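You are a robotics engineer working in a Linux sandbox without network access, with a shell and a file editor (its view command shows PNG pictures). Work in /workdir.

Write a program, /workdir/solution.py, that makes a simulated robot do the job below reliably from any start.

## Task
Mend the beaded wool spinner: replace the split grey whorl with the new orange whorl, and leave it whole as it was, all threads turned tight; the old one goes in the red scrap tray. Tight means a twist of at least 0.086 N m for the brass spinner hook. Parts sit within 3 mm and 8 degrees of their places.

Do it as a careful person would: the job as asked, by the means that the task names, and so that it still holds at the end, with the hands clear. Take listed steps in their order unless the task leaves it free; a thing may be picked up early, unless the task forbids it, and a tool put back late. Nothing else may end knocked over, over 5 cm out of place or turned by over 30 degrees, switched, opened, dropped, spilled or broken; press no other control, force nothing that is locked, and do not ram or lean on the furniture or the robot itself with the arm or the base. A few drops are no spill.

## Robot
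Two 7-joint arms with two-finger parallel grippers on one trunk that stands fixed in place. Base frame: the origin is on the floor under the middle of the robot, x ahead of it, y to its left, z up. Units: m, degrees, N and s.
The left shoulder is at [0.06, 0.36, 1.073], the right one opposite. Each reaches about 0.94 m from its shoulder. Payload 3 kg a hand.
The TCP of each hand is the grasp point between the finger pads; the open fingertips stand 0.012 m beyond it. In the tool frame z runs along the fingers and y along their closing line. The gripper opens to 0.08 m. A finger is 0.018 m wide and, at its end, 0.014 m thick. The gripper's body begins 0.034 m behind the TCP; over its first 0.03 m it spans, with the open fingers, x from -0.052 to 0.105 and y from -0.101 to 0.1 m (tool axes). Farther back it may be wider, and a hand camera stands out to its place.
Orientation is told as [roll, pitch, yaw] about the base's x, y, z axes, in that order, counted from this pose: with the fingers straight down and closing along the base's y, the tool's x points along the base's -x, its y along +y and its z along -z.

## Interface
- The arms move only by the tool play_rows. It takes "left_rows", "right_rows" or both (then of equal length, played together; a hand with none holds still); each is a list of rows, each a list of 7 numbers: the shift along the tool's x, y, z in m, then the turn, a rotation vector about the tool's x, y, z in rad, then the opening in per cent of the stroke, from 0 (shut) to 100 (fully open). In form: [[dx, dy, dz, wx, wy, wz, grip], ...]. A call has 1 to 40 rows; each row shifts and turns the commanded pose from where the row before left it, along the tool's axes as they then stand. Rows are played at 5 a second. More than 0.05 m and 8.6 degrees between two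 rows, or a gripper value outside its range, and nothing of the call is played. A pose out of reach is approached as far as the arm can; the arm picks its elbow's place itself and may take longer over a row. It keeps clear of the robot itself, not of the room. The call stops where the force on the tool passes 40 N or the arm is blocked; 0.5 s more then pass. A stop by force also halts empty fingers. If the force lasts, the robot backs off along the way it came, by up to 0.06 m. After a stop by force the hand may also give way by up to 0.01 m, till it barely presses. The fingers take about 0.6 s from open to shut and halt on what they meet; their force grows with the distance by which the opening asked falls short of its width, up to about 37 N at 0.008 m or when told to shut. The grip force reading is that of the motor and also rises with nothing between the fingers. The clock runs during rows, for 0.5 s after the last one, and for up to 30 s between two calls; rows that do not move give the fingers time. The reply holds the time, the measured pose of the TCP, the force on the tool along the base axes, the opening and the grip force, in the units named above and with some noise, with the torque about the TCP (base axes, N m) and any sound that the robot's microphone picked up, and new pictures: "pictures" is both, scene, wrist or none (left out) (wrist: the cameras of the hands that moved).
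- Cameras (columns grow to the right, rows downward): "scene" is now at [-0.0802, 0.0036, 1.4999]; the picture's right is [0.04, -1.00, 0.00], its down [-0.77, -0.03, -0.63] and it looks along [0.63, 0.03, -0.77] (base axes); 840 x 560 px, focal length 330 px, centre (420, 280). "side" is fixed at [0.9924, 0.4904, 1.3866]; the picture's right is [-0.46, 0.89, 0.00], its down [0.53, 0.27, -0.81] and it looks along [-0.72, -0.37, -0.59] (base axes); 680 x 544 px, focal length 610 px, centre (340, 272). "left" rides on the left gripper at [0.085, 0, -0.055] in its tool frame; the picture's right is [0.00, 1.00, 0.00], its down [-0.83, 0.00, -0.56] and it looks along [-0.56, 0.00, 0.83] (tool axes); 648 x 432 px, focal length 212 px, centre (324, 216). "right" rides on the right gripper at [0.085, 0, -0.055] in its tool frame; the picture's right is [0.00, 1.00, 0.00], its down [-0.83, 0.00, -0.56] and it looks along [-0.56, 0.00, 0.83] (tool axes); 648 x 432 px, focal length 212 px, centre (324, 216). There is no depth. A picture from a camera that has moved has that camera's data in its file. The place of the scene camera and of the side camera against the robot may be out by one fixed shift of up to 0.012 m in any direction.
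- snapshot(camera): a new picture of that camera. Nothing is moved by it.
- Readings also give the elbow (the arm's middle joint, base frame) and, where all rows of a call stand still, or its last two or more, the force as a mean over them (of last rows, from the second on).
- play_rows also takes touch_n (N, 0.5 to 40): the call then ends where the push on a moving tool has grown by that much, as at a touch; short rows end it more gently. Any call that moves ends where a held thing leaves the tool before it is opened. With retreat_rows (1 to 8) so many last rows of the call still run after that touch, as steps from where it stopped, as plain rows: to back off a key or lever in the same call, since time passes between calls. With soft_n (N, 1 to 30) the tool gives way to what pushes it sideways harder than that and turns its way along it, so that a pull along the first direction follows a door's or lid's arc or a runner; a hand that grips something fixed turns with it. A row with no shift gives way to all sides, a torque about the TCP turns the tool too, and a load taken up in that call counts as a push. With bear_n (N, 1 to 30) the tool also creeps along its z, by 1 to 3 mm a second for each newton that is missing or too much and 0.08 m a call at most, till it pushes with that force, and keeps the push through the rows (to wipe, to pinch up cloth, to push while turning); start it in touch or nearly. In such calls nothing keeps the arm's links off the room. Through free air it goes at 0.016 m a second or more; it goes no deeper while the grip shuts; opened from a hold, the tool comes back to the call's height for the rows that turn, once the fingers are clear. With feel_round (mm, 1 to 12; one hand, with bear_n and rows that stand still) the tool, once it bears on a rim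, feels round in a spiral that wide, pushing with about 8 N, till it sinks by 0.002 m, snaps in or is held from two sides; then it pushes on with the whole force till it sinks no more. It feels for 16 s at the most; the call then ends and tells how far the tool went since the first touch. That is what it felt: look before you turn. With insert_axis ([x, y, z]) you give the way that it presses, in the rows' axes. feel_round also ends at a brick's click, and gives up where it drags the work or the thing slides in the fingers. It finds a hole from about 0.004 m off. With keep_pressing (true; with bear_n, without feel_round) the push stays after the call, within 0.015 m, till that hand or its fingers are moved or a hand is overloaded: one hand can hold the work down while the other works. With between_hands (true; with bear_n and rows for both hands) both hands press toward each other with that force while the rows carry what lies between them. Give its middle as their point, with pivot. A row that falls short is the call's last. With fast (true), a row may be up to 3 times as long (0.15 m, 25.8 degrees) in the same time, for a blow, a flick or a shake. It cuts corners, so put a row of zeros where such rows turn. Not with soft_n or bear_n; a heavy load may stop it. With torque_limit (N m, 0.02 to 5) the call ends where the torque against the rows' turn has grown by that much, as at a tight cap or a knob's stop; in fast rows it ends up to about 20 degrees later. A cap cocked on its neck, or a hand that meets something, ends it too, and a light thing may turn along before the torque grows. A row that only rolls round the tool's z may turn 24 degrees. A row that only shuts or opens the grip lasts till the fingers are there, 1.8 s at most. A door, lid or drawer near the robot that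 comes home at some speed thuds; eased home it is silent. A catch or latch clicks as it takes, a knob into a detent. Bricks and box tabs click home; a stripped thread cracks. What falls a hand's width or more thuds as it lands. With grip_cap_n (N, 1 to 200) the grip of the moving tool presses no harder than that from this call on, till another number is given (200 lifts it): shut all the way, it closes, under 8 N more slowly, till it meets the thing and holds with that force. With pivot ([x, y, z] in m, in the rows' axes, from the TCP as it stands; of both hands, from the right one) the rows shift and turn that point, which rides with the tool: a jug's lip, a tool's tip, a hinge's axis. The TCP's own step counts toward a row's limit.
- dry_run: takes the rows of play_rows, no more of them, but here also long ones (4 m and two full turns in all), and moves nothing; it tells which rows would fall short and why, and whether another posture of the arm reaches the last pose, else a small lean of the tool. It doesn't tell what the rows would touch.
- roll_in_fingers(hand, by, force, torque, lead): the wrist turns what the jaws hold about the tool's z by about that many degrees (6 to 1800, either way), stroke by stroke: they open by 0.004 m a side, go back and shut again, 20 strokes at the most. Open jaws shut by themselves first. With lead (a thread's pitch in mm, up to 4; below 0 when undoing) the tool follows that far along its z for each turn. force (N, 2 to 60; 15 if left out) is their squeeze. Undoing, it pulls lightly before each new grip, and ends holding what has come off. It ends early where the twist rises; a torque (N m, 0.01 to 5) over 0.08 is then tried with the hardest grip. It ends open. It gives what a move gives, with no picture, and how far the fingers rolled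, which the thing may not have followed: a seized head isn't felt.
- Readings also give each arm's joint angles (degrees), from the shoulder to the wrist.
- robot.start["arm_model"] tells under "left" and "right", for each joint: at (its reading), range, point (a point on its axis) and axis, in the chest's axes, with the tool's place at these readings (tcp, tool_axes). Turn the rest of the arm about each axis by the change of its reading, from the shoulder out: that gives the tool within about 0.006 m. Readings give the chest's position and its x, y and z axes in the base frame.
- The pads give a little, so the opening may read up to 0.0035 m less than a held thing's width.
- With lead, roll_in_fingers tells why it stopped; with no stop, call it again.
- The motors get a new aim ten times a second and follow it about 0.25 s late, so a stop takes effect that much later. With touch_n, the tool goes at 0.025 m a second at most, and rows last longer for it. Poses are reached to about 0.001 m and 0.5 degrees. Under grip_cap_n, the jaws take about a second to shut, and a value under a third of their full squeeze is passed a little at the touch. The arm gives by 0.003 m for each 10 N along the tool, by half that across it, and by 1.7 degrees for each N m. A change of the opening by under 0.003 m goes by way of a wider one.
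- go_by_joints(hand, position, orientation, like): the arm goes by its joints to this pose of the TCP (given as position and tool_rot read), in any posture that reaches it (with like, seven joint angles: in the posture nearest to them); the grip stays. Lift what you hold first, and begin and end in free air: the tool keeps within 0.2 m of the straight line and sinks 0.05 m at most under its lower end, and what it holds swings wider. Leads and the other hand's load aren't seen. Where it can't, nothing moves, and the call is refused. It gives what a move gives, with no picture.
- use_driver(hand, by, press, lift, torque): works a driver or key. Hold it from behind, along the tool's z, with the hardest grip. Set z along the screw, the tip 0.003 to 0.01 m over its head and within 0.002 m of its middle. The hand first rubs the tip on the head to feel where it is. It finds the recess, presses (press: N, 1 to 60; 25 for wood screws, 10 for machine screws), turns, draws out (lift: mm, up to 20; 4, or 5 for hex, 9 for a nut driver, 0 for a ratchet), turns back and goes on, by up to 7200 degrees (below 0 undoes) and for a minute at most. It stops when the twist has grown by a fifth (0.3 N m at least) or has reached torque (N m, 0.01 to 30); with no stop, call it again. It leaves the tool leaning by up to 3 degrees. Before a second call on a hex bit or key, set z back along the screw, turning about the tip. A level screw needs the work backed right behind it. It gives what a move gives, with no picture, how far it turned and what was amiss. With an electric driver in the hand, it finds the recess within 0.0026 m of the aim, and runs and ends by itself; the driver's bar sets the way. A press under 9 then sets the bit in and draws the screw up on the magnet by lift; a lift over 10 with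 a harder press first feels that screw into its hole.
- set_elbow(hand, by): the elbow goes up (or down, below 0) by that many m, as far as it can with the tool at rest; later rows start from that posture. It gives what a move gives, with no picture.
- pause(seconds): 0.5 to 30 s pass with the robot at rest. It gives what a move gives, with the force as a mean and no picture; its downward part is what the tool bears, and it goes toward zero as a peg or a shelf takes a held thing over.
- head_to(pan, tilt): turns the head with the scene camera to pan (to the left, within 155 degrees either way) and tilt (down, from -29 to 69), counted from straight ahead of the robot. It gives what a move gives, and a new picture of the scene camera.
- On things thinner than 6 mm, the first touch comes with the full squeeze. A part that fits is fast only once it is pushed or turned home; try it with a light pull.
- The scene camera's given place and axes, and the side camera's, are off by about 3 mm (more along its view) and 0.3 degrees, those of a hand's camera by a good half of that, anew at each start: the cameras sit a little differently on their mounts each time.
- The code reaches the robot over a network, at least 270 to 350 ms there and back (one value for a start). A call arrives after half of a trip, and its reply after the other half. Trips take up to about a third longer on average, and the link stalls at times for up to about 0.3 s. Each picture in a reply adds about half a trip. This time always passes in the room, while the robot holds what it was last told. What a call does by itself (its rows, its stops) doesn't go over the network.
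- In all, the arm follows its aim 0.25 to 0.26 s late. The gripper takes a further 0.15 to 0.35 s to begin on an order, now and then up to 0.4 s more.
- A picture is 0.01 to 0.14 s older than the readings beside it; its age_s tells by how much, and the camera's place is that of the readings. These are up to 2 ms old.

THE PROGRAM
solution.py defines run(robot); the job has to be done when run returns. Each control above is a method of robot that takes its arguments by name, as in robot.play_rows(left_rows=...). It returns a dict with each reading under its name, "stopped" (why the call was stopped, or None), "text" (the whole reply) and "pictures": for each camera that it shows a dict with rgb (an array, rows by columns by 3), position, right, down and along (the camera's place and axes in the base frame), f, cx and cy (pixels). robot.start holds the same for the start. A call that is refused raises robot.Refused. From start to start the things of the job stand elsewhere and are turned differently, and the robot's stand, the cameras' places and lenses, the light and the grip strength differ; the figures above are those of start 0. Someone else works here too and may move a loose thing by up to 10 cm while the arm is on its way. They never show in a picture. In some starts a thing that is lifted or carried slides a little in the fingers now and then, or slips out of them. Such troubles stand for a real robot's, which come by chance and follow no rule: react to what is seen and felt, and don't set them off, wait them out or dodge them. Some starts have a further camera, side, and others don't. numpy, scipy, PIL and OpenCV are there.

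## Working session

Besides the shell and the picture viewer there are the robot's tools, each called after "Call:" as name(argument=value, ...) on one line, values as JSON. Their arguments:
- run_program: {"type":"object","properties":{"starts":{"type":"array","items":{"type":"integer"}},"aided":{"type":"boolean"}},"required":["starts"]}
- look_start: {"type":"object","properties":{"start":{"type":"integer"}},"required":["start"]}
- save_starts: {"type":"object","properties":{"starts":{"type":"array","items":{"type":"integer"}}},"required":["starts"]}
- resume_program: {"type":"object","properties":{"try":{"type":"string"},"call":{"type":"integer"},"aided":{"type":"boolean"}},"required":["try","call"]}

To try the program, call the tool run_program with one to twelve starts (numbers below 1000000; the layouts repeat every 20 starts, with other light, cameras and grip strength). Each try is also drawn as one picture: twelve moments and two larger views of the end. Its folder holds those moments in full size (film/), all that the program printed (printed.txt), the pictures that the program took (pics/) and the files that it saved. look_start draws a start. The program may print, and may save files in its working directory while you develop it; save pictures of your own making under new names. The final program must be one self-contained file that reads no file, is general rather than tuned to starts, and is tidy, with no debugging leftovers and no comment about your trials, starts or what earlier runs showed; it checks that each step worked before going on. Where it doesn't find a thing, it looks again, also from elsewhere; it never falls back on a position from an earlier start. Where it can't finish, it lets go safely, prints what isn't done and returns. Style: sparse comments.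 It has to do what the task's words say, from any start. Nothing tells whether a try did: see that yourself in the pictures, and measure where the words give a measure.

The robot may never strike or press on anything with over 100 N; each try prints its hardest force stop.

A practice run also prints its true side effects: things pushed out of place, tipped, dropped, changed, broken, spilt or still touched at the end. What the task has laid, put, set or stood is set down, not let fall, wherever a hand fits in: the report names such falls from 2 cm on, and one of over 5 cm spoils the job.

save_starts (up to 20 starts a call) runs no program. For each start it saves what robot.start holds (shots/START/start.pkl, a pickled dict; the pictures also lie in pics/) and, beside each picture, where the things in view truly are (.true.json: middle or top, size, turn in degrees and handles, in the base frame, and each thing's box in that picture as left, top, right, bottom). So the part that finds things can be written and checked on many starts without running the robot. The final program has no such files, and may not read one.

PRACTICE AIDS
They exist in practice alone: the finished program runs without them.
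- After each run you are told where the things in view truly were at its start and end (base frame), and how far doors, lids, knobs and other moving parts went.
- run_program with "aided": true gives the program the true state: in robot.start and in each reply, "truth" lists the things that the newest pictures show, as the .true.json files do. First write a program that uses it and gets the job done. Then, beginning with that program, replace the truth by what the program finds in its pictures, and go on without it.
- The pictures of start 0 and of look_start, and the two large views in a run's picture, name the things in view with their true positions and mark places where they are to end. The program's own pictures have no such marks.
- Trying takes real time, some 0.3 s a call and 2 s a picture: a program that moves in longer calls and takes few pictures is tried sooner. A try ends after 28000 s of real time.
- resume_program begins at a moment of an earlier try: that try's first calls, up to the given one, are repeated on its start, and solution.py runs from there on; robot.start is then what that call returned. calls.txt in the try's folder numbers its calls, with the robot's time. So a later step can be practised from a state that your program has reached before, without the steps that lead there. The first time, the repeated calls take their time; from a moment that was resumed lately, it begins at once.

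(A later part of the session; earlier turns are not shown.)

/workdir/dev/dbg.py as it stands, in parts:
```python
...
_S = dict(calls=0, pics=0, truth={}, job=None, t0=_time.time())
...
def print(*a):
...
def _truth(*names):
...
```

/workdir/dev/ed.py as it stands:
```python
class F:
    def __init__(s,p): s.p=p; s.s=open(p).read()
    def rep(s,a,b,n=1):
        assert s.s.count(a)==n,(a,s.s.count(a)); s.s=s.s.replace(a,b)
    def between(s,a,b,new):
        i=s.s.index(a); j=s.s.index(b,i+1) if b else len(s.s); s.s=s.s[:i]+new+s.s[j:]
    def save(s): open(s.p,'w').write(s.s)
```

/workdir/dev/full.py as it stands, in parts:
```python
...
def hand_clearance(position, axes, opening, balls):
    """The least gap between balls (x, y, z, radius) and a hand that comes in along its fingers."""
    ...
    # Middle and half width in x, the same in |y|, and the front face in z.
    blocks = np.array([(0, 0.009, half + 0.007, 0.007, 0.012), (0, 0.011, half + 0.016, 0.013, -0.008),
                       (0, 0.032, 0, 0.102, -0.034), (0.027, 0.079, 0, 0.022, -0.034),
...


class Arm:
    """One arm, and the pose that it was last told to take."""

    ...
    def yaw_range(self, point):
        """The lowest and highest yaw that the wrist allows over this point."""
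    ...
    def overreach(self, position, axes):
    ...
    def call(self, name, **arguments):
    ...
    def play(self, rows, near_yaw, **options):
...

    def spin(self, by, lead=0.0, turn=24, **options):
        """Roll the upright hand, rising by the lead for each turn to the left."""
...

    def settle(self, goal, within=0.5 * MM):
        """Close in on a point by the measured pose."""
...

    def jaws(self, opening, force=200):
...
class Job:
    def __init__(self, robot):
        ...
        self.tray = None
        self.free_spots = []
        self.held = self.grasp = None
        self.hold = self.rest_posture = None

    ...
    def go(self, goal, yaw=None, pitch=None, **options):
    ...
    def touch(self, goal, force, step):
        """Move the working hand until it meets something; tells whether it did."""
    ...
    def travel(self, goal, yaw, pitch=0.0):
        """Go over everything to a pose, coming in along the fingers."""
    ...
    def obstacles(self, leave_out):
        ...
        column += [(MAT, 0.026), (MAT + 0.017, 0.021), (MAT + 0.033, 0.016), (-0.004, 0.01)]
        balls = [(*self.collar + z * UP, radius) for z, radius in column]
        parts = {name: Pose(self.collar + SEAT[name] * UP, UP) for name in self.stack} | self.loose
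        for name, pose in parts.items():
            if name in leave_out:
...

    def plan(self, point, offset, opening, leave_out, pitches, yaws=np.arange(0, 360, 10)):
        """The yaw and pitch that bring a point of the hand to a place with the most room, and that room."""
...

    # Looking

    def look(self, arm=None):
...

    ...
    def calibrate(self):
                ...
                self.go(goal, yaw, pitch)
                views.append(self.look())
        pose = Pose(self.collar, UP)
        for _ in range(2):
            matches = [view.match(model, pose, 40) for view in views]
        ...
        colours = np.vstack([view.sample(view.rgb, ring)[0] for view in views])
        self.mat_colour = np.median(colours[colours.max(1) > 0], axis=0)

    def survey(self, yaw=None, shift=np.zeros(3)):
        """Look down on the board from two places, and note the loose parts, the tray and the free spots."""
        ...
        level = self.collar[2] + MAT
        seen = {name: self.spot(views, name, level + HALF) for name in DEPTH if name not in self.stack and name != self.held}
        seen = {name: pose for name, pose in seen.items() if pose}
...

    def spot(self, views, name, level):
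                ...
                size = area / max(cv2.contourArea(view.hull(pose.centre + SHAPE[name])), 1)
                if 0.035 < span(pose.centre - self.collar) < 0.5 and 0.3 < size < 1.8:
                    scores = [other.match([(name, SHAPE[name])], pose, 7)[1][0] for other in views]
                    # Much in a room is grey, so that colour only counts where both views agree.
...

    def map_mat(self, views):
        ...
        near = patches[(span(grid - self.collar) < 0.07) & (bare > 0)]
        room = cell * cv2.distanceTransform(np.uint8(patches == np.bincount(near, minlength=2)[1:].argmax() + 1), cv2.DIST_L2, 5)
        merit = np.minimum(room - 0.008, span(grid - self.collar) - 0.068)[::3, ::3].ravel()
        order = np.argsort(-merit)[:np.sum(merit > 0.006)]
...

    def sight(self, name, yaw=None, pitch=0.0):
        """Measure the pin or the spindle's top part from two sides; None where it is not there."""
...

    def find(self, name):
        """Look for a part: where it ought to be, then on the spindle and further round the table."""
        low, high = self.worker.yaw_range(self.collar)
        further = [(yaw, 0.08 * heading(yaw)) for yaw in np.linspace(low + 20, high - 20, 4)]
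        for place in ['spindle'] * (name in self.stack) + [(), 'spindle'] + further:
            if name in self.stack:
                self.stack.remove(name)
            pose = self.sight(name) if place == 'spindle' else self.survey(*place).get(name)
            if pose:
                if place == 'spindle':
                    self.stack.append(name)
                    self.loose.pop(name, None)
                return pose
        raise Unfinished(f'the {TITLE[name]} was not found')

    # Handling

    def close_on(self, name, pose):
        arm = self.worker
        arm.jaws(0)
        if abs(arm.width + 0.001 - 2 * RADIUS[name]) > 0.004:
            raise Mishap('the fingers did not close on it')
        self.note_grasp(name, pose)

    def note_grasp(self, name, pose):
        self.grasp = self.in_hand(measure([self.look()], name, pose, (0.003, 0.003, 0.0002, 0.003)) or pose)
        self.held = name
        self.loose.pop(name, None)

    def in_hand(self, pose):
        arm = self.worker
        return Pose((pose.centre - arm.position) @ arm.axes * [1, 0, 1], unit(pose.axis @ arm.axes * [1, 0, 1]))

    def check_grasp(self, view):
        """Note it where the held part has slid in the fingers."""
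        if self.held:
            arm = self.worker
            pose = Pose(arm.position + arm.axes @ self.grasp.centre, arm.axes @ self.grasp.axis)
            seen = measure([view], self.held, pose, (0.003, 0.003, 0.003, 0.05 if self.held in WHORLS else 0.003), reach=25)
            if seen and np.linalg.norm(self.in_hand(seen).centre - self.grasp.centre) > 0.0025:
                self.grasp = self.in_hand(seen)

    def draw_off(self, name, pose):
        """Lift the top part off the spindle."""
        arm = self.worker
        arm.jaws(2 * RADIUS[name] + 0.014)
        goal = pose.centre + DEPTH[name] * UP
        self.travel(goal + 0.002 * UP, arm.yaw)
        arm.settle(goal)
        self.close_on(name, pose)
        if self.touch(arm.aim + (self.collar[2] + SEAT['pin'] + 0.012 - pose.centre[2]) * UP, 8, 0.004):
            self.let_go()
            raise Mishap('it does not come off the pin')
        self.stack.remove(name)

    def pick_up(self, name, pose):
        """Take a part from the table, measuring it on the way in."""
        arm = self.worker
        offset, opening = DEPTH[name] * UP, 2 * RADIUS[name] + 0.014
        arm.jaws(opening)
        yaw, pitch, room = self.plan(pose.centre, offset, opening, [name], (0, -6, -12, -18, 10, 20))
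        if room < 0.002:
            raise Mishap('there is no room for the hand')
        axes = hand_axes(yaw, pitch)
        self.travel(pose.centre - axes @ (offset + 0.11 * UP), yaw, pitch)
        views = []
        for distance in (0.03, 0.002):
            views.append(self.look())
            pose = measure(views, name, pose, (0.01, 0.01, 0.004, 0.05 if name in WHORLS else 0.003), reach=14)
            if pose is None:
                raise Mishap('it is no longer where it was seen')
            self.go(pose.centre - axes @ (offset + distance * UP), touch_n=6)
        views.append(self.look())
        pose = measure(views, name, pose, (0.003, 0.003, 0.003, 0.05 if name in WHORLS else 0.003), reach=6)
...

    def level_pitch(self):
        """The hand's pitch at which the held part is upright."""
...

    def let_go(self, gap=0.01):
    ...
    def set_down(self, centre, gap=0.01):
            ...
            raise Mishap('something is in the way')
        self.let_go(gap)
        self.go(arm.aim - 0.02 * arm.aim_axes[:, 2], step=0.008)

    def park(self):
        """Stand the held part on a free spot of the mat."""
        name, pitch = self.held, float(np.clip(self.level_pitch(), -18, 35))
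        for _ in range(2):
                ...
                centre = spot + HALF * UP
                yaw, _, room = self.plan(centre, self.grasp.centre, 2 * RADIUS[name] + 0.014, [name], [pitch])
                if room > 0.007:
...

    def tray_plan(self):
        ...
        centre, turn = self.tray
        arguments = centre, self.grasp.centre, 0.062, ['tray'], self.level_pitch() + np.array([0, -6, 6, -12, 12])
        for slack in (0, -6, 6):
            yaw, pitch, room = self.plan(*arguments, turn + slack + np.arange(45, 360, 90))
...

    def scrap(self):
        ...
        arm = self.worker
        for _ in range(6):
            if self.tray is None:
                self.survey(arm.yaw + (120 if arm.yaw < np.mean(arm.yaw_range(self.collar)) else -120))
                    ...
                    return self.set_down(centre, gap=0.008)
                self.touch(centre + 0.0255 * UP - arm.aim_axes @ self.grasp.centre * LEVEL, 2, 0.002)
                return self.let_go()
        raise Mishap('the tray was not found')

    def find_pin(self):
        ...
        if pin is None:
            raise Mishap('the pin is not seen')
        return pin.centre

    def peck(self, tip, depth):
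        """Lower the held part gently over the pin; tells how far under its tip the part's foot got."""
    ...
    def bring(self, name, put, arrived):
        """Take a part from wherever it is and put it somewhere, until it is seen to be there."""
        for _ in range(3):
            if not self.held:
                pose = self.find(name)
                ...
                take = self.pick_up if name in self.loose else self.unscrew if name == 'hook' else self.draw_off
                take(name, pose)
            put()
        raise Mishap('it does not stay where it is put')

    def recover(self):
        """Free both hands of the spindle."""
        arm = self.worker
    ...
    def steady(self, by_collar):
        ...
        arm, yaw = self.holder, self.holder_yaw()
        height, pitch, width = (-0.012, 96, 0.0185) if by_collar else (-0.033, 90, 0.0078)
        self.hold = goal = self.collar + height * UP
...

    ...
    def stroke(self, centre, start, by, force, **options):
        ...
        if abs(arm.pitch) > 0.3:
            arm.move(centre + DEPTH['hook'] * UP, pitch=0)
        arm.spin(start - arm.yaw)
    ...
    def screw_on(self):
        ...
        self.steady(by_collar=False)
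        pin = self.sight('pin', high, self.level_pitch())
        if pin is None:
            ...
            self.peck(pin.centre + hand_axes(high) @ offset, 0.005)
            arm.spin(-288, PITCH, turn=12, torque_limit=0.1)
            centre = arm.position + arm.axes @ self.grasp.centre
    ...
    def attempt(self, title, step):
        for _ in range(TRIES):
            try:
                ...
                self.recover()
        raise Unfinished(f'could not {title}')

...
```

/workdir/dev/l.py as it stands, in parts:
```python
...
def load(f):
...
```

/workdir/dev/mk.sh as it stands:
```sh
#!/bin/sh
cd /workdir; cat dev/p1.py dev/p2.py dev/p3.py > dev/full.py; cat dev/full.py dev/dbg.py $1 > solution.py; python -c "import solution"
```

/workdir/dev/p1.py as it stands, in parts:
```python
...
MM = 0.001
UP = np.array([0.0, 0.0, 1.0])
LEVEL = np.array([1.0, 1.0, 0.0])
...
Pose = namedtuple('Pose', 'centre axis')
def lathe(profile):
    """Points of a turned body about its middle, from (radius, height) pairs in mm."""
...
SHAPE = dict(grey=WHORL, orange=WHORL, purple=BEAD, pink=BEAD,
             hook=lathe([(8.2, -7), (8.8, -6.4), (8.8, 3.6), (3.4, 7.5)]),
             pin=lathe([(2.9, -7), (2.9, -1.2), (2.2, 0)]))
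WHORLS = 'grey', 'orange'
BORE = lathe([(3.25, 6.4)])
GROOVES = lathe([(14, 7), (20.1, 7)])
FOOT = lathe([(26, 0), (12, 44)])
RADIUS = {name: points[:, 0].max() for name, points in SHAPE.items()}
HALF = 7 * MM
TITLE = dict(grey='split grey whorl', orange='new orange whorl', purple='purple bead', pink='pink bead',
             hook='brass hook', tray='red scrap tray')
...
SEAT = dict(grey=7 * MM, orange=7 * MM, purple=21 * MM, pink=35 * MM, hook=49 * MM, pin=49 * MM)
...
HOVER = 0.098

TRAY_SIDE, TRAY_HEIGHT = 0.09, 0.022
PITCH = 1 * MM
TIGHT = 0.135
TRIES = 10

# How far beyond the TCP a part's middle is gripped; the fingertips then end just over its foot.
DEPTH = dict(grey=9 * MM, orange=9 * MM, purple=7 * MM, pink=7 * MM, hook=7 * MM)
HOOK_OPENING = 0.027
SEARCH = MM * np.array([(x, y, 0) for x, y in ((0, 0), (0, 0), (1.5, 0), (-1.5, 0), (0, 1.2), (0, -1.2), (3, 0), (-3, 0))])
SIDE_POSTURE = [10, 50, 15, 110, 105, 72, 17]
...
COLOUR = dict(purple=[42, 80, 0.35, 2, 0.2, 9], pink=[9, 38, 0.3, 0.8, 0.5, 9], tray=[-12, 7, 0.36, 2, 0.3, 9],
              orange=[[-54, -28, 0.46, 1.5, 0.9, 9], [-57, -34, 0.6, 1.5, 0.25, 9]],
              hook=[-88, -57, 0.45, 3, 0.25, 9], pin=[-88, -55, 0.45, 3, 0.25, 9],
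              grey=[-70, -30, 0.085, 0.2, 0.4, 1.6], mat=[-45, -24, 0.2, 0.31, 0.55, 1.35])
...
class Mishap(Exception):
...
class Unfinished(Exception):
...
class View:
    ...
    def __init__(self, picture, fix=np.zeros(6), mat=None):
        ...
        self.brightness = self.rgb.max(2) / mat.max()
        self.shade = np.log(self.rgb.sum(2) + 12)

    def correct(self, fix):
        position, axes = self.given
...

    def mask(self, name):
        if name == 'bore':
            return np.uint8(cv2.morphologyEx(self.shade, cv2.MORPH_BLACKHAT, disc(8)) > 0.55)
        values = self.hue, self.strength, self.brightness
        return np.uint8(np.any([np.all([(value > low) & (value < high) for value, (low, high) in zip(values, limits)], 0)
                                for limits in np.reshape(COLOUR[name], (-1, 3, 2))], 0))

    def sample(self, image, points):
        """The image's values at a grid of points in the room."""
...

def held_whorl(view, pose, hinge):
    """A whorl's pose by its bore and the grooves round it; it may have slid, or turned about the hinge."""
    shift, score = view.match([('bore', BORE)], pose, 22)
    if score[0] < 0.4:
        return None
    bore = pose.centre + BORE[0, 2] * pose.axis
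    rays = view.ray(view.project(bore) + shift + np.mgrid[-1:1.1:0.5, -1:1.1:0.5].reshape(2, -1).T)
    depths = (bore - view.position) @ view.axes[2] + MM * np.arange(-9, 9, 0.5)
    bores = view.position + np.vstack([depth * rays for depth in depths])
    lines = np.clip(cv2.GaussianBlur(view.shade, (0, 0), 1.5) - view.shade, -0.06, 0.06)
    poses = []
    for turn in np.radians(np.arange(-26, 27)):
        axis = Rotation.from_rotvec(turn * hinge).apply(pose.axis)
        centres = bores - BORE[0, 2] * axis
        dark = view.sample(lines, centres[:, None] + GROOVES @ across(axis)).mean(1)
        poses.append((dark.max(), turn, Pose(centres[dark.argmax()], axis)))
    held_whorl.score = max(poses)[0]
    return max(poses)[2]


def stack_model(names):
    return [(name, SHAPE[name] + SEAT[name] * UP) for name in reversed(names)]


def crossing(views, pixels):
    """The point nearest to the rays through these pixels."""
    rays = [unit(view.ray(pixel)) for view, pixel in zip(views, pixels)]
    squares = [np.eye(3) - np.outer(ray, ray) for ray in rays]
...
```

```bash
cd /workdir; python - <<'E'
import sys; sys.path.insert(0,'dev')
from ed import F
f=F('dev/p1.py')
f.rep("""             pin=lathe([(2.9, -7), (2.9, -1.2), (2.2, 0)]))""","""             pin=lathe([(2.9, -7), (2.9, -1.2), (2.2, 0)]), bore=lathe([(3.25, 6.4)]))""")
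f.rep("BORE = lathe([(3.25, 6.4)])\n","")
f.between("def held_whorl","def stack_model",'''def held_whorl(view, pose, hinge):
    """A whorl's pose by its bore and the grooves round it; it may have slid, or turned about the hinge."""
    height = SHAPE['bore'][0, 2]
    bore = pose.centre + height * pose.axis
    pixel = view.project(bore) + view.match([('bore', SHAPE['bore'])], pose, 22)[0]
    rays = view.ray(pixel + np.mgrid[-1:1.1:0.5, -1:1.1:0.5].reshape(2, -1).T)
    depths = (bore - view.position) @ view.axes[2] + MM * np.arange(-9, 9, 0.5)
    bores = view.position + np.vstack([depth * rays for depth in depths])
    lines = np.clip(cv2.GaussianBlur(view.shade, (0, 0), 1.5) - view.shade, -0.06, 0.06)
    poses = []
    for turn in np.radians(np.arange(-26, 27)):
        axis = Rotation.from_rotvec(turn * hinge).apply(pose.axis)
        centres = bores - height * axis
        darkness = view.sample(lines, centres[:, None] + GROOVES @ across(axis)).mean(1)
        poses.append((darkness.max(), turn, Pose(centres[darkness.argmax()], axis)))
    darkness, _, pose = max(poses)
    return pose if darkness > 0.014 else None


def commonest(colours):
    """The colour that most of the samples share, whatever their brightness."""
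    tints = np.log(colours[:, [0, 2]] / colours[:, [1]])
    alike = span(tints[:, None] - tints) < 0.03
    return np.median(colours[alike[alike.sum(1).argmax()]], axis=0)


''')
f.rep("""        self.shade = np.log(self.rgb.sum(2) + 12)
""","""        self.shade = np.log(self.rgb.sum(2) + 12)
        self.masks = {'bore': np.uint8(cv2.morphologyEx(self.shade, cv2.MORPH_BLACKHAT, disc(8)) > 0.55)}
""")
f.between("    def mask(self, name):","    def sample(","""    def mask(self, name):
        if name not in self.masks:
            values = np.dstack([self.hue, self.strength, self.brightness])
            self.masks[name] = np.uint8(np.any([np.all((values > low) & (values < high), 2)
                                                for low, high in np.reshape(COLOUR[name], (-1, 3, 2)).swapaxes(1, 2)], 0))
        return self.masks[name]

""")
f.between("# How far beyond the TCP","HOOK_OPENING","""# How far beyond the TCP a part's middle is gripped; the fingertips then end just over its foot.
DEPTH = 7 * MM
PARTS = 'grey', 'orange', 'purple', 'pink', 'hook'
""")
f.save()

f=F('dev/p2.py')
f.rep("(0, 0.009, half + 0.007, 0.007, 0.012)","(0, 0.009, half + 0.004, 0.01, 0.012)")
f.rep('''class Arm:''','''def low_grip(pitch, height):
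    """Where in the hand a part is whose middle stands so high, when the fingertips just clear the table."""
    up = hand_axes(0, pitch)[2]
    return (0.012 * up[2] - 0.009 * abs(up[0]) - 0.002 + height) * up


class Arm:''')
f.between("    def spin(","    def settle(",'''    def spin(self, by, lead=0.0, turn=24, about=np.zeros(3), **options):
        """Roll the upright hand about a point between its fingers, rising by the lead for each turn to the left."""
        count = int(abs(by) / turn) + 1
        roll = Rotation.from_euler('z', -by / count, degrees=True)
        shift = about - roll.apply(about) - UP * lead * by / 360 / count
        self.yaw += by
        for _ in range(count):
            self.aim, self.aim_axes = self.aim + self.aim_axes @ shift, self.aim_axes @ roll.as_matrix()
        return self.play([[*shift, *roll.as_rotvec()]] * count, self.yaw - by / 2, **options)

''')
f.save()

f=F('dev/p3.py')
f.rep("""        self.free_spots = []
        self.held""","""        self.free_spots, self.rim, self.bumps = [], [], []
        self.held""")
f.rep("""        balls = [(*self.collar + z * UP, radius) for z, radius in column]
""","""        balls = [(*self.collar + z * UP, radius) for z, radius in column]
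        balls += [(*point, 0.003) for point in self.rim + self.bumps]
""")
f.between("    def plan(","    # Looking",'''    def plan(self, point, holds, opening, leave_out, yaws=np.arange(0, 360, 10)):
        """The yaw and pitch that bring a point of the hand to a place with the most room, and that room.

        Holds tells for each allowed pitch which point of the hand that is."""
        arm, balls = self.worker, self.obstacles(leave_out)
        low, high = arm.yaw_range(point)
        yaws = [yaw for yaw in low + (yaws - low) % 360 if yaw < high]
        tip = self.collar + SEAT['pin'] * UP
        choices = []
        for pitch, offset in holds.items():
            for yaw in yaws:
                axes = hand_axes(yaw, pitch)
                position = point - axes @ offset
                if arm.overreach(position, axes) > 0:
                    continue
                wrist = arm.wrist(position, axes)
                room = min(hand_clearance(position, axes, opening, balls),
                           max(wrist[2] - tip[2] - 0.048, span(wrist - tip) - 0.12))
                merit = min(room, 0.011) + 0.05 * min(room, 0.03) - 3e-4 * abs(pitch) - 4e-6 * abs(yaw - arm.yaw)
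                choices.append((room > 0.003, merit, yaw, pitch, room))
        return max(choices)[2:] if choices else (None, None, -1.0)

''')
f.rep("np.median(colours[colours.max(1) > 0], axis=0)","commonest(colours[colours.min(1) > 0])")
f.rep("for name in DEPTH if","for name in PARTS if")
f.rep("""                if 0.035 < span(pose.centre - self.collar) < 0.5 and 0.3 < size < 1.8:
""","""                on_pin = min(span(view.on_level(pixel, self.collar[2] + z) - self.collar) for z in np.arange(0, 0.05, 0.005))
                if 0.028 < span(pose.centre - self.collar) < 0.5 and 0.3 < size < 1.8 and (name != 'hook' or on_pin > 0.006):
""")
f.between("        room = cell * cv2.distanceTransform","        merit = np.minimum",'''        mat = patches == np.bincount(near, minlength=2)[1:].argmax() + 1
        middle, sides, turn = cv2.minAreaRect(np.float32(grid[mat][:, :2]))
        if abs(np.prod(sides) / MAT_AREA - 1) < 0.05:
            corners = cv2.boxPoints((middle, (sides[0] + 0.006, sides[1] + 0.006), turn))
            self.rim = [np.append(point, grid[0, 0, 2]) for i in range(4) for point in np.linspace(corners[i - 1], corners[i], 60)]
        room = cell * cv2.distanceTransform(np.uint8(mat), cv2.DIST_L2, 5)
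''')
f.between("    def find(self, name):","    # Handling",'''    def find(self, name):
        """Look for a part where it ought to be, then from other sides, on the spindle and on the table."""
        low, high = self.worker.yaw_range(self.collar)
        round_about = np.linspace(low + 20, high - 20, 4)
        places = [(yaw, shift) for yaw in round_about for shift in (None, 0.08 * heading(yaw))]
        if name in self.stack:
            self.stack.remove(name)
            places[:0] = (None, None), (None, np.zeros(3))
        else:
            last = (self.loose[name].centre - self.collar) * LEVEL if name in self.loose else np.zeros(3)
            places[:0] = (None, np.zeros(3)), (low + (bearing(-last) - low) % 360, last)
        for yaw, shift in places:
            pose = self.sight(name, yaw) if shift is None else self.survey(yaw, shift).get(name)
            if pose:
                if shift is None:
                    self.stack.append(name)
                    self.loose.pop(name, None)
                return pose
        raise Unfinished(f'the {TITLE[name]} was not found')

''')
f.between("    def close_on(","    def in_hand(",'''    def close_on(self, name, pose):
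        arm = self.worker
        arm.jaws(0)
        if name in BEADS and abs(arm.width + 0.001 - 2 * HALF) < 0.002:
            # Caught by its flat ends, a bead counts as lying.
            pose = Pose(pose.centre, arm.axes[:, 0])
        elif abs(arm.width + 0.001 - 2 * RADIUS[name]) > 0.004:
            raise Mishap('the fingers did not close on it')
        self.note_grasp(name, pose)

    def note_grasp(self, name, pose):
        view = self.look()
        if name not in WHORLS:
            pose = measure([view], name, pose, (0.003, 0.003, 0.0002, 0.003)) or pose
        self.held, self.grasp, self.bumps = name, self.in_hand(pose), []
        self.loose.pop(name, None)
        if name in WHORLS:
            self.check_grasp(view)

''')
f.between("    def check_grasp(","    def level_pitch(",'''    def check_grasp(self, view):
        """Note it where the held part has slid or turned in the fingers."""
        if not self.held:
            return
        arm, whorl = self.worker, self.held in WHORLS
        pose = Pose(arm.position + arm.axes @ self.grasp.centre, arm.axes @ self.grasp.axis)
        seen = held_whorl(view, pose, arm.axes[:, 1]) if whorl else measure([view], self.held, pose, [0.003] * 4, reach=25)
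        if seen:
            centre, axis = self.in_hand(seen)
            slide = centre - self.grasp.centre
            share = 1 if np.linalg.norm(slide) > 0.0025 else 0.5 * whorl
            self.grasp = Pose(self.grasp.centre + share * slide, axis if whorl else self.grasp.axis)

    def draw_off(self, name, pose):
        """Lift the top part off the spindle."""
        arm = self.worker
        arm.jaws(2 * RADIUS[name] + 0.014)
        goal = pose.centre + DEPTH * UP
        self.travel(goal + 0.002 * UP, arm.yaw)
        arm.settle(goal)
        self.close_on(name, pose)
        if self.touch(arm.aim + (self.collar[2] + SEAT['pin'] + 0.012 - pose.centre[2]) * UP, 8, 0.004):
            self.let_go()
            raise Mishap('it does not come off the pin')
        self.stack.remove(name)

    def plan_grip(self, name, pose):
        """Yaw, pitch and the part's place in the hand; a fallen part is taken so that it can be stood up."""
        anywhere, upright = np.arange(0, 360, 10), pose.axis[2] > 0.9
        ways = [([pitch], np.array([bearing(pose.axis) + 180 * (pitch < 0)])) for pitch in (40, -20, 28, -10, 14, 0)]
        ways = ([([0], anywhere)] * (name == 'hook') if upright else ways) + [([0, -6, -12, -18, 10, 20, 30], anywhere)]
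        for height in (HALF, HALF - 0.003) if upright else (RADIUS[name],):
            for pitches, yaws in ways:
                holds = {pitch: low_grip(pitch, height) for pitch in pitches}
                yaw, pitch, room = self.plan(pose.centre, holds, 2 * RADIUS[name] + 0.014, [name], yaws)
                if room > 0.003:
                    return yaw, pitch, holds[pitch]
        self.bumps = []
        raise Mishap('there is no room for the hand')

    def pick_up(self, name, pose):
        """Take a part from the table, measuring it on the way in."""
        arm = self.worker
        arm.jaws(2 * RADIUS[name] + 0.014)
        yaw, pitch, offset = self.plan_grip(name, pose)
        axes = hand_axes(yaw, pitch)
        self.travel(pose.centre - axes @ (offset + 0.11 * UP), yaw, pitch)
        views = []
        for distance, reach in ((0.03, 14), (0.003, 14), (0, 6)):
            views.append(self.look())
            pose = measure(views, 'bore' if name in WHORLS else name, pose, (0.01, 0.01, 0.004, 0.003), reach)
            if pose is None:
                raise Mishap('it is no longer where it was seen')
            if distance and self.touch(pose.centre - axes @ (offset + distance * UP), 6, 0.04):
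                self.bumps += [arm.position + axes @ [0, side * (arm.opening / 2 + 0.007), 0.012] for side in (-1, 1)]
                raise Mishap('the hand met something on the way')
        arm.settle(pose.centre - axes @ offset)
        self.close_on(name, pose)
        self.go(arm.aim + 0.006 * UP, step=0.003)

''')
f.rep("""        self.let_go(gap)
        self.go(arm.aim - 0.02""","""        self.loose[self.held] = Pose(centre, UP)
        self.let_go(gap)
        self.go(arm.aim - 0.02""")
f.rep("np.clip(self.level_pitch(), -18, 35)","np.clip(self.level_pitch(), -20, 40)")
f.rep("self.plan(centre, self.grasp.centre, 2 * RADIUS[name] + 0.014, [name], [pitch])","self.plan(centre, {pitch: self.grasp.centre}, 2 * RADIUS[name] + 0.014, [name])")
f.rep("""        arguments = centre, self.grasp.centre, 0.062, ['tray'], self.level_pitch() + np.array([0, -6, 6, -12, 12])
""","""        arguments = centre, {self.level_pitch() + lean: self.grasp.centre for lean in (0, -6, 6, -12, 12)}, 0.062, ['tray']
""")
f.rep("""                self.touch(centre + 0.0255 * UP - arm.aim_axes @ self.grasp.centre * LEVEL, 2, 0.002)
""","""                self.touch(centre + 0.0255 * UP - arm.aim_axes @ self.grasp.centre * LEVEL, 2, 0.002)
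                self.loose[self.held] = Pose(centre, UP)
""")
f.rep("""            views.append(self.look())
        self.check_grasp(views[-1])
""","""            views.append(self.look())
            self.check_grasp(views[-1])
""")
f.rep("""            raise Mishap('the pin is not seen')
        return pin.centre
""","""            raise Mishap('the pin is not seen')
        self.go(arm.aim, pitch=self.level_pitch())
        return pin.centre
""")
f.rep("""        for _ in range(3):
            if not self.held:""","""        for _ in range(6):
            if not self.held:""")
f.rep("""                take(name, pose)
            put()
""","""                take(name, pose)
            if abs(self.level_pitch()) > LEAN.get(name, 32):
                self.park()
            else:
                put()
""")
f.s=f.s.replace("DEPTH['hook']","DEPTH").replace("DEPTH[name]","DEPTH")
f.rep("(-0.012, 96, 0.0185)","(-0.011, 96, 0.0185)")
f.rep("pin = self.sight('pin', high, self.level_pitch())","pin = self.sight('pin', high)")
f.rep("arm.spin(-288, PITCH, turn=12, torque_limit=0.1)","arm.spin(-288, PITCH, turn=8, about=self.grasp.centre, torque_limit=0.1)")
f.between("        for _ in range(TRIES):","        raise Unfinished(f'could not","""        for tried in range(TRIES):
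            try:
                if tried:
                    self.recover()
                return step()
            except (Mishap, self.robot.Refused) as mishap:
                print(f'Could not {title}: {mishap}. Trying again.')
""")
f.save()
f=F('dev/p1.py')
f.rep("WHORLS = 'grey', 'orange'\n","WHORLS, BEADS = ('grey', 'orange'), ('purple', 'pink')\nPARTS = *WHORLS, *BEADS, 'hook'\n")
f.rep("PARTS = 'grey', 'orange', 'purple', 'pink', 'hook'\n","# A part that sits more askew than this in the fingers is set down and taken anew.\nLEAN = dict(hook=3)\n")
f.rep("TRAY_SIDE, TRAY_HEIGHT = 0.09, 0.022\n","MAT_AREA = 0.288 * 0.178\nTRAY_SIDE, TRAY_HEIGHT = 0.09, 0.022\n")
f.save()
E
sh dev/mk.sh; python -m pyflakes dev/full.py 2>/dev/null; python - <<'E'
import sys; sys.path.insert(0,'/workdir/dev')
import os; os.chdir('/workdir')
from t14 import *
# bore triangulation on the saved approaches
for r in runs():
    L=open(r+'/log.txt').read(); Q=qs(r)
    for m in re.finditer(r'#(\d+) t\S+ > pick_up\(orange,P\(\[([^\]]*)\]',L):
        n=int(m.group(1)); q=[x for x in Q if int(x[-8:-4])>n][:3]
        DV=[load2(x) for x in q]; t=tr(DV[0][0],'orange')
        if np.linalg.norm(tool(DV[2][0])[0]-t['centre'])>0.03: continue
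        pose=Pose(np.array(m.group(2).split(),float),UP); out=[]
        for k,reach in ((1,14),(2,14),(3,6)):
            pose=measure([v for _,v in DV[:k]],'bore',pose,(0.01,0.01,0.004,0.003),reach)
            if pose is None: out.append(None); break
            out.append(((pose.centre-t['centre'])*1e3).round(1))
        print(r[5:],t['tilt'],*out)
E
```

```text
020_start40 0 [-1.5 -0.3  0.9] [-0.4 -0.9 -0.6] [-0.5 -0.8 -0.5]
020_start52 0 [ 0.7 -1.2  3.3] [-0.4 -0.7  0.4] [-0.4 -0.5  0.4]
020_start58 0 [-1.4  0.9  1.4] [-1.   0.7  0.9] [-0.6  0.5  0.5]
021_start43 0 [-1.3 -1.   2.5] [-0.5 -0.1  0.2] [-0.6 -0.   0.2]
021_start46 0 [ 1.9 -0.1  2.4] [ 1.  -0.8 -0.1] [ 1.3 -0.7  0.3]
021_start48 0 [-0.9  1.3  1.3] [ 0.4  0.6 -0.8] [ 0.4  0.5 -0.8]
021_start49 0 [ 0.6 -1.9  1.3] [ 0.6 -2.   1.2] [ 0.7 -2.1  1.4]
021_start50 0 [-1.8 -0.4  2.8] [-0.7  0.2  0.1] [-0.6  0.3 -0.1]
021_start51 0 [ 3.5 -1.6  3.7] [ 2.9 -0.7  2.3] [ 2.1 -0.8  1.4]
021_start51 0 [ 2.7 -0.8  2.8] [ 2.2 -0.5  1.9] [ 1.3 -0.6  1.1]
021_start51 0 [ 3.  -1.4  3.6] [ 1.9 -0.7  2. ] [ 1.3 -0.4  1.2]
021_start57 0 [ 2.2 -0.1  3. ] [ 1.7 -0.7  1.1] [ 1.3 -0.7  0.6]Traceback (most recent call last):
  File "<stdin>", line 10, in <module>
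IndexError: list index out of range
```

```bash
cd /workdir; cat > /tmp/x2.py <<'E'

def _steps(j):
    def drops():
        rng=np.random.default_rng(int(j.collar[0]*1e5))
        for rnd in range(3):
            for name in ('hook','pink','purple'):
                try:
                    j.recover(); pose=j.find(name); j.pick_up(name,pose); w=j.worker
                    goal=j.collar+HOVER*UP+rng.uniform(0.0,0.08)*heading(rng.uniform(0,360))
                    j.travel(goal,w.yaw,0); j.let_go(0.008); w.call('pause',seconds=3); j.look(); t0=_truth(name); w.call('pause',seconds=3)
                    pose=j.find(name); print('DROP',name,goal,t0,_truth(name))
                    w.jaws(0.033)
                    if name in j.loose:
                        y0=j.plan_grip(name,pose)[0]
                        for dy in (0,70,-70):
                            yaw,pitch,room=j.plan(pose.centre,{p:0.007*UP for p in (0,-12,20)},0.033,[name],np.array([y0+dy]))
                            if room<0.003: continue
                            A=hand_axes(yaw,pitch)
                            j.travel(pose.centre-A@(0.117*UP),yaw,pitch); j.look()
                            j.go(pose.centre-A@(0.037*UP),touch_n=6); j.look(); print('VIEWS',name,_S['calls'],pose.centre)
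                except (Mishap,Unfinished) as m: print('FAIL',name,m)
    return _old_steps(j)[:4]+[('drops',drops)]
_old_steps=Job.steps; Job.steps=_steps
E
sh dev/mk.sh /tmp/x2.py
```

```text
(no output)
```

Call:
run_program(starts=[46,55,59,64], aided=true)

```text
start 46: the program ran to its end; ended at 441 s after 270 calls; force stops 0; side effects: none; picture: runs/023_start46/film.png
truly, at the start (base frame, m): new orange whorl middle [0.484, 0.012, 0.755], turned -71.0 degrees; purple spinner bead middle [0.567, 0.006, 0.884], turned -135.0 degrees; pink spinner bead middle [0.567, 0.006, 0.898], turned -135.0 degrees; brass spinner hook middle [0.567, 0.006, 0.92], turned -135.0 degrees; split grey whorl middle [0.567, 0.006, 0.87], turned -135.0 degrees; red scrap tray inside top [0.637, 0.061, 0.754], turned 94.0 degrees; spinner shaft middle [0.567, 0.006, 0.83], turned -135.0 degrees; red scrap tray middle [0.637, 0.061, 0.761], turned 94.0 degrees; brown mending board middle [0.571, 0.009, 0.766], turned -135.0 degrees
truly, at the end (base frame, m): new orange whorl middle [0.485, 0.012, 0.755], turned -71.0 degrees; purple spinner bead middle [0.485, 0.015, 0.769], turned -132.0 degrees; pink spinner bead middle [0.482, -0.05, 0.755], turned -131.0 degrees; brass spinner hook middle [0.531, -0.093, 0.763], turned 86.0 degrees; split grey whorl middle [0.568, 0.005, 0.87], turned -131.0 degrees; red scrap tray inside top [0.637, 0.061, 0.754], turned 94.0 degrees; spinner shaft middle [0.568, 0.005, 0.83], turned -133.0 degrees; brown mending board middle [0.571, 0.009, 0.766], turned -135.0 degrees; red scrap tray middle [0.637, 0.061, 0.761], turned 94.0 degrees
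Stopped: could not take off the purple bead. Not done: take off the purple bead; drops.
While clearing the hands: there is no free spot for it

calls 270 pics 74 sim 440.8 real 594

start 55: the program ran to its end; ended at 615 s after 361 calls; force stops 0; side effects: none; picture: runs/023_start55/film.png
truly, at the start (base frame, m): new orange whorl middle [0.45, 0.039, 0.755], turned -4.0 degrees; purple spinner bead middle [0.567, 0.076, 0.884], turned -135.0 degrees; pink spinner bead middle [0.567, 0.076, 0.898], turned -135.0 degrees; brass spinner hook middle [0.567, 0.076, 0.92], turned -135.0 degrees; split grey whorl middle [0.567, 0.076, 0.87], turned -135.0 degrees; red scrap tray inside top [0.648, 0.107, 0.752], turned 50.0 degrees; spinner shaft middle [0.567, 0.076, 0.83], turned -135.0 degrees; brown mending board middle [0.571, 0.08, 0.766], turned -135.0 degrees; red scrap tray middle [0.648, 0.107, 0.759], turned 50.0 degrees
truly, at the end (base frame, m): new orange whorl middle [0.45, 0.038, 0.755], turned -4.0 degrees; purple spinner bead middle [0.58, 0.044, 0.757], turned -14.0 degrees; pink spinner bead middle [0.624, 0.13, 0.761], turned 9.0 degrees; brass spinner hook middle [0.639, 0.1, 0.767], turned 89.0 degrees; split grey whorl middle [0.566, 0.074, 0.87], turned -128.0 degrees; red scrap tray inside top [0.647, 0.106, 0.752], turned 50.0 degrees; spinner shaft middle [0.566, 0.074, 0.83], turned -129.0 degrees; brown mending board middle [0.57, 0.078, 0.766], turned -135.0 degrees; red scrap tray middle [0.647, 0.106, 0.759], turned 50.0 degrees
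The spinner is mended.

calls 361 pics 94 sim 614.6 real 702

start 59: the program ran to its end; ended at 583 s after 325 calls; force stops 0; side effects: none; picture: runs/023_start59/film.png
truly, at the start (base frame, m): new orange whorl middle [0.645, -0.164, 0.747], turned -82.0 degrees; purple spinner bead middle [0.638, 0.006, 0.884], turned -135.0 degrees; pink spinner bead middle [0.638, 0.006, 0.898], turned -135.0 degrees; brass spinner hook middle [0.638, 0.006, 0.92], turned -135.0 degrees; split grey whorl middle [0.638, 0.006, 0.87], turned -135.0 degrees; red scrap tray inside top [0.674, 0.094, 0.752], turned 125.0 degrees; spinner shaft middle [0.638, 0.006, 0.83], turned -135.0 degrees; red scrap tray middle [0.674, 0.094, 0.759], turned 125.0 degrees; brown mending board middle [0.641, 0.009, 0.766], turned -135.0 degrees; yellow beaded t-shirt middle [0.919, 0.273, 0.762], its own corners (two of the hem, then the upper outer ends) [[0.847, 0.28, 0.756], [0.871, 0.301, 0.741], [0.901, 0.25, 0.741], [0.954, 0.384, 0.741]], the middle of its top edge [0.955, 0.26, 0.744], 23% lying open
truly, at the end (base frame, m): new orange whorl middle [0.645, -0.164, 0.747], turned -82.0 degrees; purple spinner bead middle [0.691, 0.005, 0.755], turned 35.0 degrees; pink spinner bead middle [0.783, -0.198, 0.747], turned 24.0 degrees; brass spinner hook middle [0.598, 0.007, 0.763], turned 92.0 degrees; split grey whorl middle [0.638, 0.004, 0.87], turned -137.0 degrees; red scrap tray inside top [0.674, 0.094, 0.752], turned 125.0 degrees; spinner shaft middle [0.638, 0.005, 0.83], turned -136.0 degrees; brown mending board middle [0.642, 0.01, 0.766], turned -135.0 degrees; red scrap tray middle [0.674, 0.094, 0.759], turned 125.0 degrees; yellow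 beaded t-shirt middle [0.919, 0.273, 0.762], its own corners (two of the hem, then the upper outer ends) [[0.847, 0.28, 0.756], [0.871, 0.301, 0.741], [0.901, 0.25, 0.741], [0.954, 0.384, 0.741]], the middle of its top edge [0.955, 0.26, 0.744], 23% lying open
The spinner is mended.

calls 325 pics 78 sim 582.8 real 624

start 64: the program ran to its end; ended at 604 s after 343 calls; force stops 0; side effects: none; picture: runs/023_start64/film.png
truly, at the start (base frame, m): new orange whorl middle [0.557, -0.097, 0.756], turned -91.0 degrees; purple spinner bead middle [0.567, 0.006, 0.884], turned -135.0 degrees; pink spinner bead middle [0.567, 0.006, 0.898], turned -135.0 degrees; brass spinner hook middle [0.567, 0.006, 0.92], turned -135.0 degrees; split grey whorl middle [0.567, 0.006, 0.87], turned -135.0 degrees; red scrap tray inside top [0.66, 0.057, 0.752], turned -135.0 degrees; spinner shaft middle [0.567, 0.006, 0.83], turned -135.0 degrees; brown mending board middle [0.571, 0.009, 0.766], turned -135.0 degrees; red scrap tray middle [0.66, 0.057, 0.759], turned -135.0 degrees; yellow beaded t-shirt middle [0.848, 0.273, 0.762], its own corners (two of the hem, then the upper outer ends) [[0.776, 0.28, 0.756], [0.801, 0.301, 0.741], [0.83, 0.25, 0.741], [0.883, 0.384, 0.741]], the middle of its top edge [0.884, 0.259, 0.744], 23% lying open
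truly, at the end (base frame, m): new orange whorl middle [0.556, -0.096, 0.756], turned -91.0 degrees; purple spinner bead middle [0.523, 0.03, 0.757], turned -132.0 degrees; pink spinner bead middle [0.563, -0.039, 0.755], turned 107.0 degrees; brass spinner hook middle [0.575, 0.06, 0.763], turned 49.0 degrees; split grey whorl middle [0.566, 0.003, 0.87], turned -137.0 degrees; red scrap tray inside top [0.66, 0.057, 0.752], turned -135.0 degrees; spinner shaft middle [0.567, 0.004, 0.83], turned -136.0 degrees; brown mending board middle [0.571, 0.009, 0.766], turned -135.0 degrees; red scrap tray middle [0.66, 0.057, 0.759], turned -135.0 degrees; yellow beaded t-shirt middle [0.848, 0.273, 0.762], its own corners (two of the hem, then the upper outer ends) [[0.776, 0.28, 0.756], [0.801, 0.301, 0.741], [0.83, 0.25, 0.741], [0.883, 0.384, 0.741]], the middle of its top edge [0.884, 0.259, 0.744], 23% lying open
The spinner is mended.

calls 343 pics 81 sim 603.5 real 638
```

```bash
cd /workdir; for s in 55 59 64; do echo == $s; grep -h "^DROP\|^FAIL\|^VIEWS\|Could not\|Error" runs/023_start$s/log.txt | cut -c1-170; done; echo; grep -v "stroke(" runs/023_start46/log.txt | awk '/bring\(pink/{f=1} f' | head -30 | cut -c1-190
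```

```text
== 55
Could not take off the purple bead: there is no free spot for it. Trying again.
Could not take off the purple bead: there is no free spot for it. Trying again.
Could not take off the purple bead: there is no free spot for it. Trying again.
Could not take off the purple bead: there is no free spot for it. Trying again.
Could not take off the purple bead: there is no free spot for it. Trying again.
DROP hook [0.6331 0.0989 0.9607] [hook [0.633, 0.099, 0.767] y89.0 t0] [hook [0.633, 0.099, 0.767] y89.0 t0]
FAIL hook there is no room for the hand
DROP pink [0.6093 0.0903 0.9607] [pink [0.624, 0.13, 0.761] y9.0 t104] [pink [0.624, 0.13, 0.761] y9.0 t104]
FAIL pink there is no room for the hand
DROP purple [0.6058 0.1183 0.9607] [purple [0.58, 0.044, 0.757] y-14.0 t76] [purple [0.58, 0.044, 0.757] y-14.0 t76]
FAIL purple there is no room for the hand
FAIL hook there is no room for the hand
FAIL pink there is no room for the hand
FAIL purple there is no room for the hand
FAIL hook there is no room for the hand
FAIL pink there is no room for the hand
FAIL purple there is no room for the hand
== 59
DROP hook [0.5968 0.0054 0.9607] [hook [0.598, 0.007, 0.763] y92.0 t0] [hook [0.598, 0.007, 0.763] y92.0 t0]
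FAIL hook there is no room for the hand
DROP pink [ 0.643  -0.0172  0.9607] [pink [0.783, -0.198, 0.747] y24.0 t0] [pink [0.783, -0.198, 0.747] y24.0 t0]
FAIL pink there is no room for the hand
DROP purple [0.6917 0.0023 0.9607] [purple [0.691, 0.005, 0.755] y35.0 t0] [purple [0.691, 0.005, 0.755] y35.0 t0]
FAIL hook there is no room for the hand
FAIL pink there is no room for the hand
FAIL purple the hand met something on the way
FAIL hook there is no room for the hand
FAIL pink there is no room for the hand
FAIL purple the hand does not get to its place
== 64
DROP hook [0.5678 0.0324 0.96  ] [hook [0.575, 0.06, 0.763] y49.0 t0] [hook [0.575, 0.06, 0.763] y49.0 t0]
FAIL hook there is no room for the hand
DROP pink [ 0.6288 -0.0418  0.96  ] [pink [0.625, -0.04, 0.755] y107.0 t0] [pink [0.625, -0.04, 0.755] y107.0 t0]
DROP purple [0.5519 0.0065 0.96  ] [purple [0.523, 0.03, 0.757] y-132.0 t76] [purple [0.523, 0.03, 0.757] y-132.0 t76]
FAIL purple there is no room for the hand
FAIL hook there is no room for the hand
DROP pink [ 0.5621 -0.0387  0.96  ] [pink [0.563, -0.039, 0.755] y107.0 t0] [pink [0.563, -0.039, 0.755] y107.0 t0]
FAIL pink there is no room for the hand
FAIL purple there is no room for the hand
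FAIL hook there is no room for the hand
FAIL pink there is no room for the hand
FAIL purple there is no room for the hand

#137 t238.3 > bring(pink,park,is_off)
  #141 sight(pink,None) -> P([0.5686 0.0042 0.8986] [0. 0.]) [pink [0.568, 0.005, 0.898] y-131.0 t0] collar [0.5678 0.0045]
#141 t245.4 > draw_off(pink,P([0.5686 0.0042 0.8986] [0. 0.]))
  #151 note_grasp(pink,P([0.5686 0.0042 0.8986] [0. 0.])) -> None [pink [0.569, 0.004, 0.898] y-131.0 t0] grasp [-0.2219 -0.      6.3425] lp -0.1 w 0.0177
#152 t260.1 > park()
  #165 survey {'orange': [0.484, 0.011], 'hook': [0.532, -0.094], 'pink': [0.481, -0.051]} tray ([0.642  0.062  0.7589],87) spots 207 seen ['orange', 'pink', 'hook']
#165 t284.5 > bring(purple,park,is_off)
  #169 sight(purple,None) -> P([0.5683 0.005  0.8832] [-0. -0.]) [purple [0.567, 0.006, 0.884] y-131.0 t0] collar [0.568  0.0045]
#169 t291.6 > draw_off(purple,P([0.5683 0.005  0.8832] [-0. -0.]))
  #175 note_grasp(purple,P([0.5683 0.005  0.8832] [-0. -0.])) -> None [purple [0.568, 0.005, 0.884] y-131.0 t1] grasp [-1.5925 -0.      6.9727] lp 0.0 w 0.0176
#176 t303.8 > park()
  !! #181 in hand purple off [ 1.8 -0.1 -0.9] tilt 1 pitch 0 w 0.0176
  #181 survey {'orange': [0.484, 0.011], 'hook': [0.531, -0.094], 'pink': [0.482, -0.051]} tray ([0.6401 0.0617 0.7589],0) spots 194 seen ['orange', 'pink', 'hook']
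  !! #183 in hand purple off [ 1.8 -0.1 -1.1] tilt 1 pitch 0 w 0.0176
  #185 survey {'orange': [0.484, 0.011], 'hook': [0.532, -0.094], 'pink': [0.482, -0.051]} tray ([0.6399 0.0623 0.7589],0) spots 194 seen ['orange', 'pink', 'hook']
Could not take off the purple bead: there is no free spot for it. Trying again.
#185 t314.3 > bring(purple,park,is_off)
#185 t314.3 > park()
  !! #187 in hand purple off [ 1.5 -0.2  0.2] tilt 1 pitch 0 w 0.0176
  !! #189 in hand purple off [ 1.9 -0.6 -1.1] tilt 1 pitch 0 w 0.0176
  #189 survey {'orange': [0.484, 0.011], 'hook': [0.531, -0.094], 'pink': [0.482, -0.051]} tray ([0.6402 0.0623 0.7589],3) spots 196 seen ['orange', 'pink', 'hook']
  #193 survey {'orange': [0.484, 0.011], 'hook': [0.531, -0.094], 'pink': [0.481, -0.05]} tray ([0.6399 0.0618 0.7589],0) spots 198 seen ['orange', 'pink', 'hook']
Could not take off the purple bead: there is no free spot for it. Trying again.
#193 t326.5 > bring(purple,park,is_off)
#193 t326.5 > park()
  !! #197 in hand purple off [ 0.7 -1.1 -1.6] tilt 1 pitch 0 w 0.0176
  #197 survey {'orange': [0.483, 0.011], 'hook': [0.531, -0.094], 'pink': [0.481, -0.051]} tray ([0.6394 0.0618 0.7589],6) spots 190 seen ['orange', 'pink', 'hook']
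  !! #199 in hand purple off [ 1.3  0.3 -1.6] tilt 0 pitch 0 w 0.0176
  !! #201 in hand purple off [ 1.1  0.  -1.6] tilt 1 pitch 0 w 0.0176
  #201 survey {'orange': [0.484, 0.011], 'hook': [0.531, -0.094], 'pink': [0.482, -0.051]} tray ([0.6398 0.0625 0.7589],3) spots 189 seen ['orange', 'pink', 'hook']
```

```bash
cd /workdir; cat > dev/t19.py <<'E'
import sys; sys.path.insert(0,'dev')
from t14 import *
for r in runs('runs/02[0-9]_*'):
    last=None; out=[]; n=0
    T=dict(l.split()[:2] for l in open(r+'/calls.txt') if l[0].isdigit())
    held=0;t0=None
    for q in qs(r):
        D=pickle.load(open(q,'rb')); name=D['held']; t=name and tr(D,name)
        if not t: last=None; continue
        p,A=tool(D); loc=(np.array(t['centre'])-p)@A*1e3; tm=float(T.get(str(int(q[-8:-4])),0))
        if last and last[0]==name:
            held+=tm-last[3]
            if np.linalg.norm(loc-last[1])>2.0 or abs(t['tilt']-last[2])>5: out.append(f"{name}#{q[-7:-4]} d{(loc-last[1])[[0,2]].round(0)} t{last[2]}>{t['tilt']}")
        last=name,loc,t['tilt'],tm
    print(r[5:],f'{held:.0f}s',*out)
E
python dev/t19.py | cut -c1-330; grep -h "left the tool" runs/0[12]*/log.txt runs/01[78]*/printed.txt | cut -c1-80
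```

```text
020_start40 24s
020_start52 25s
020_start58 25s
021_start43 24s
021_start46 95s orange#290 d[0. 0.] t12>1
021_start48 35s
021_start49 24s
021_start50 25s
021_start51 25s
021_start55 426s hook#140 d[-1.  2.] t0>0 hook#157 d[0. 2.] t0>0 hook#164 d[-1.  2.] t0>1 pink#227 d[ 0. -1.] t0>15 pink#325 d[-1. -2.] t14>14
021_start57 105s orange#317 d[-1.  3.] t12>13 purple#359 d[-1. -2.] t0>0
021_start59 10s
021_start64 25s
021_start65 24s
021_start74 169s purple#468 d[-1.  1.] t0>8
022_start59 0s
023_start46 110s purple#237 d[-1. -2.] t1>1
023_start55 65s
023_start59 0s
023_start64 0s
  !! #201 t378.7 play_rows ['stopped in row 2 (left hand): the held thing left t
  !! #197 t362.4 play_rows ['stopped in row 4 (left hand): the held thing left t
```

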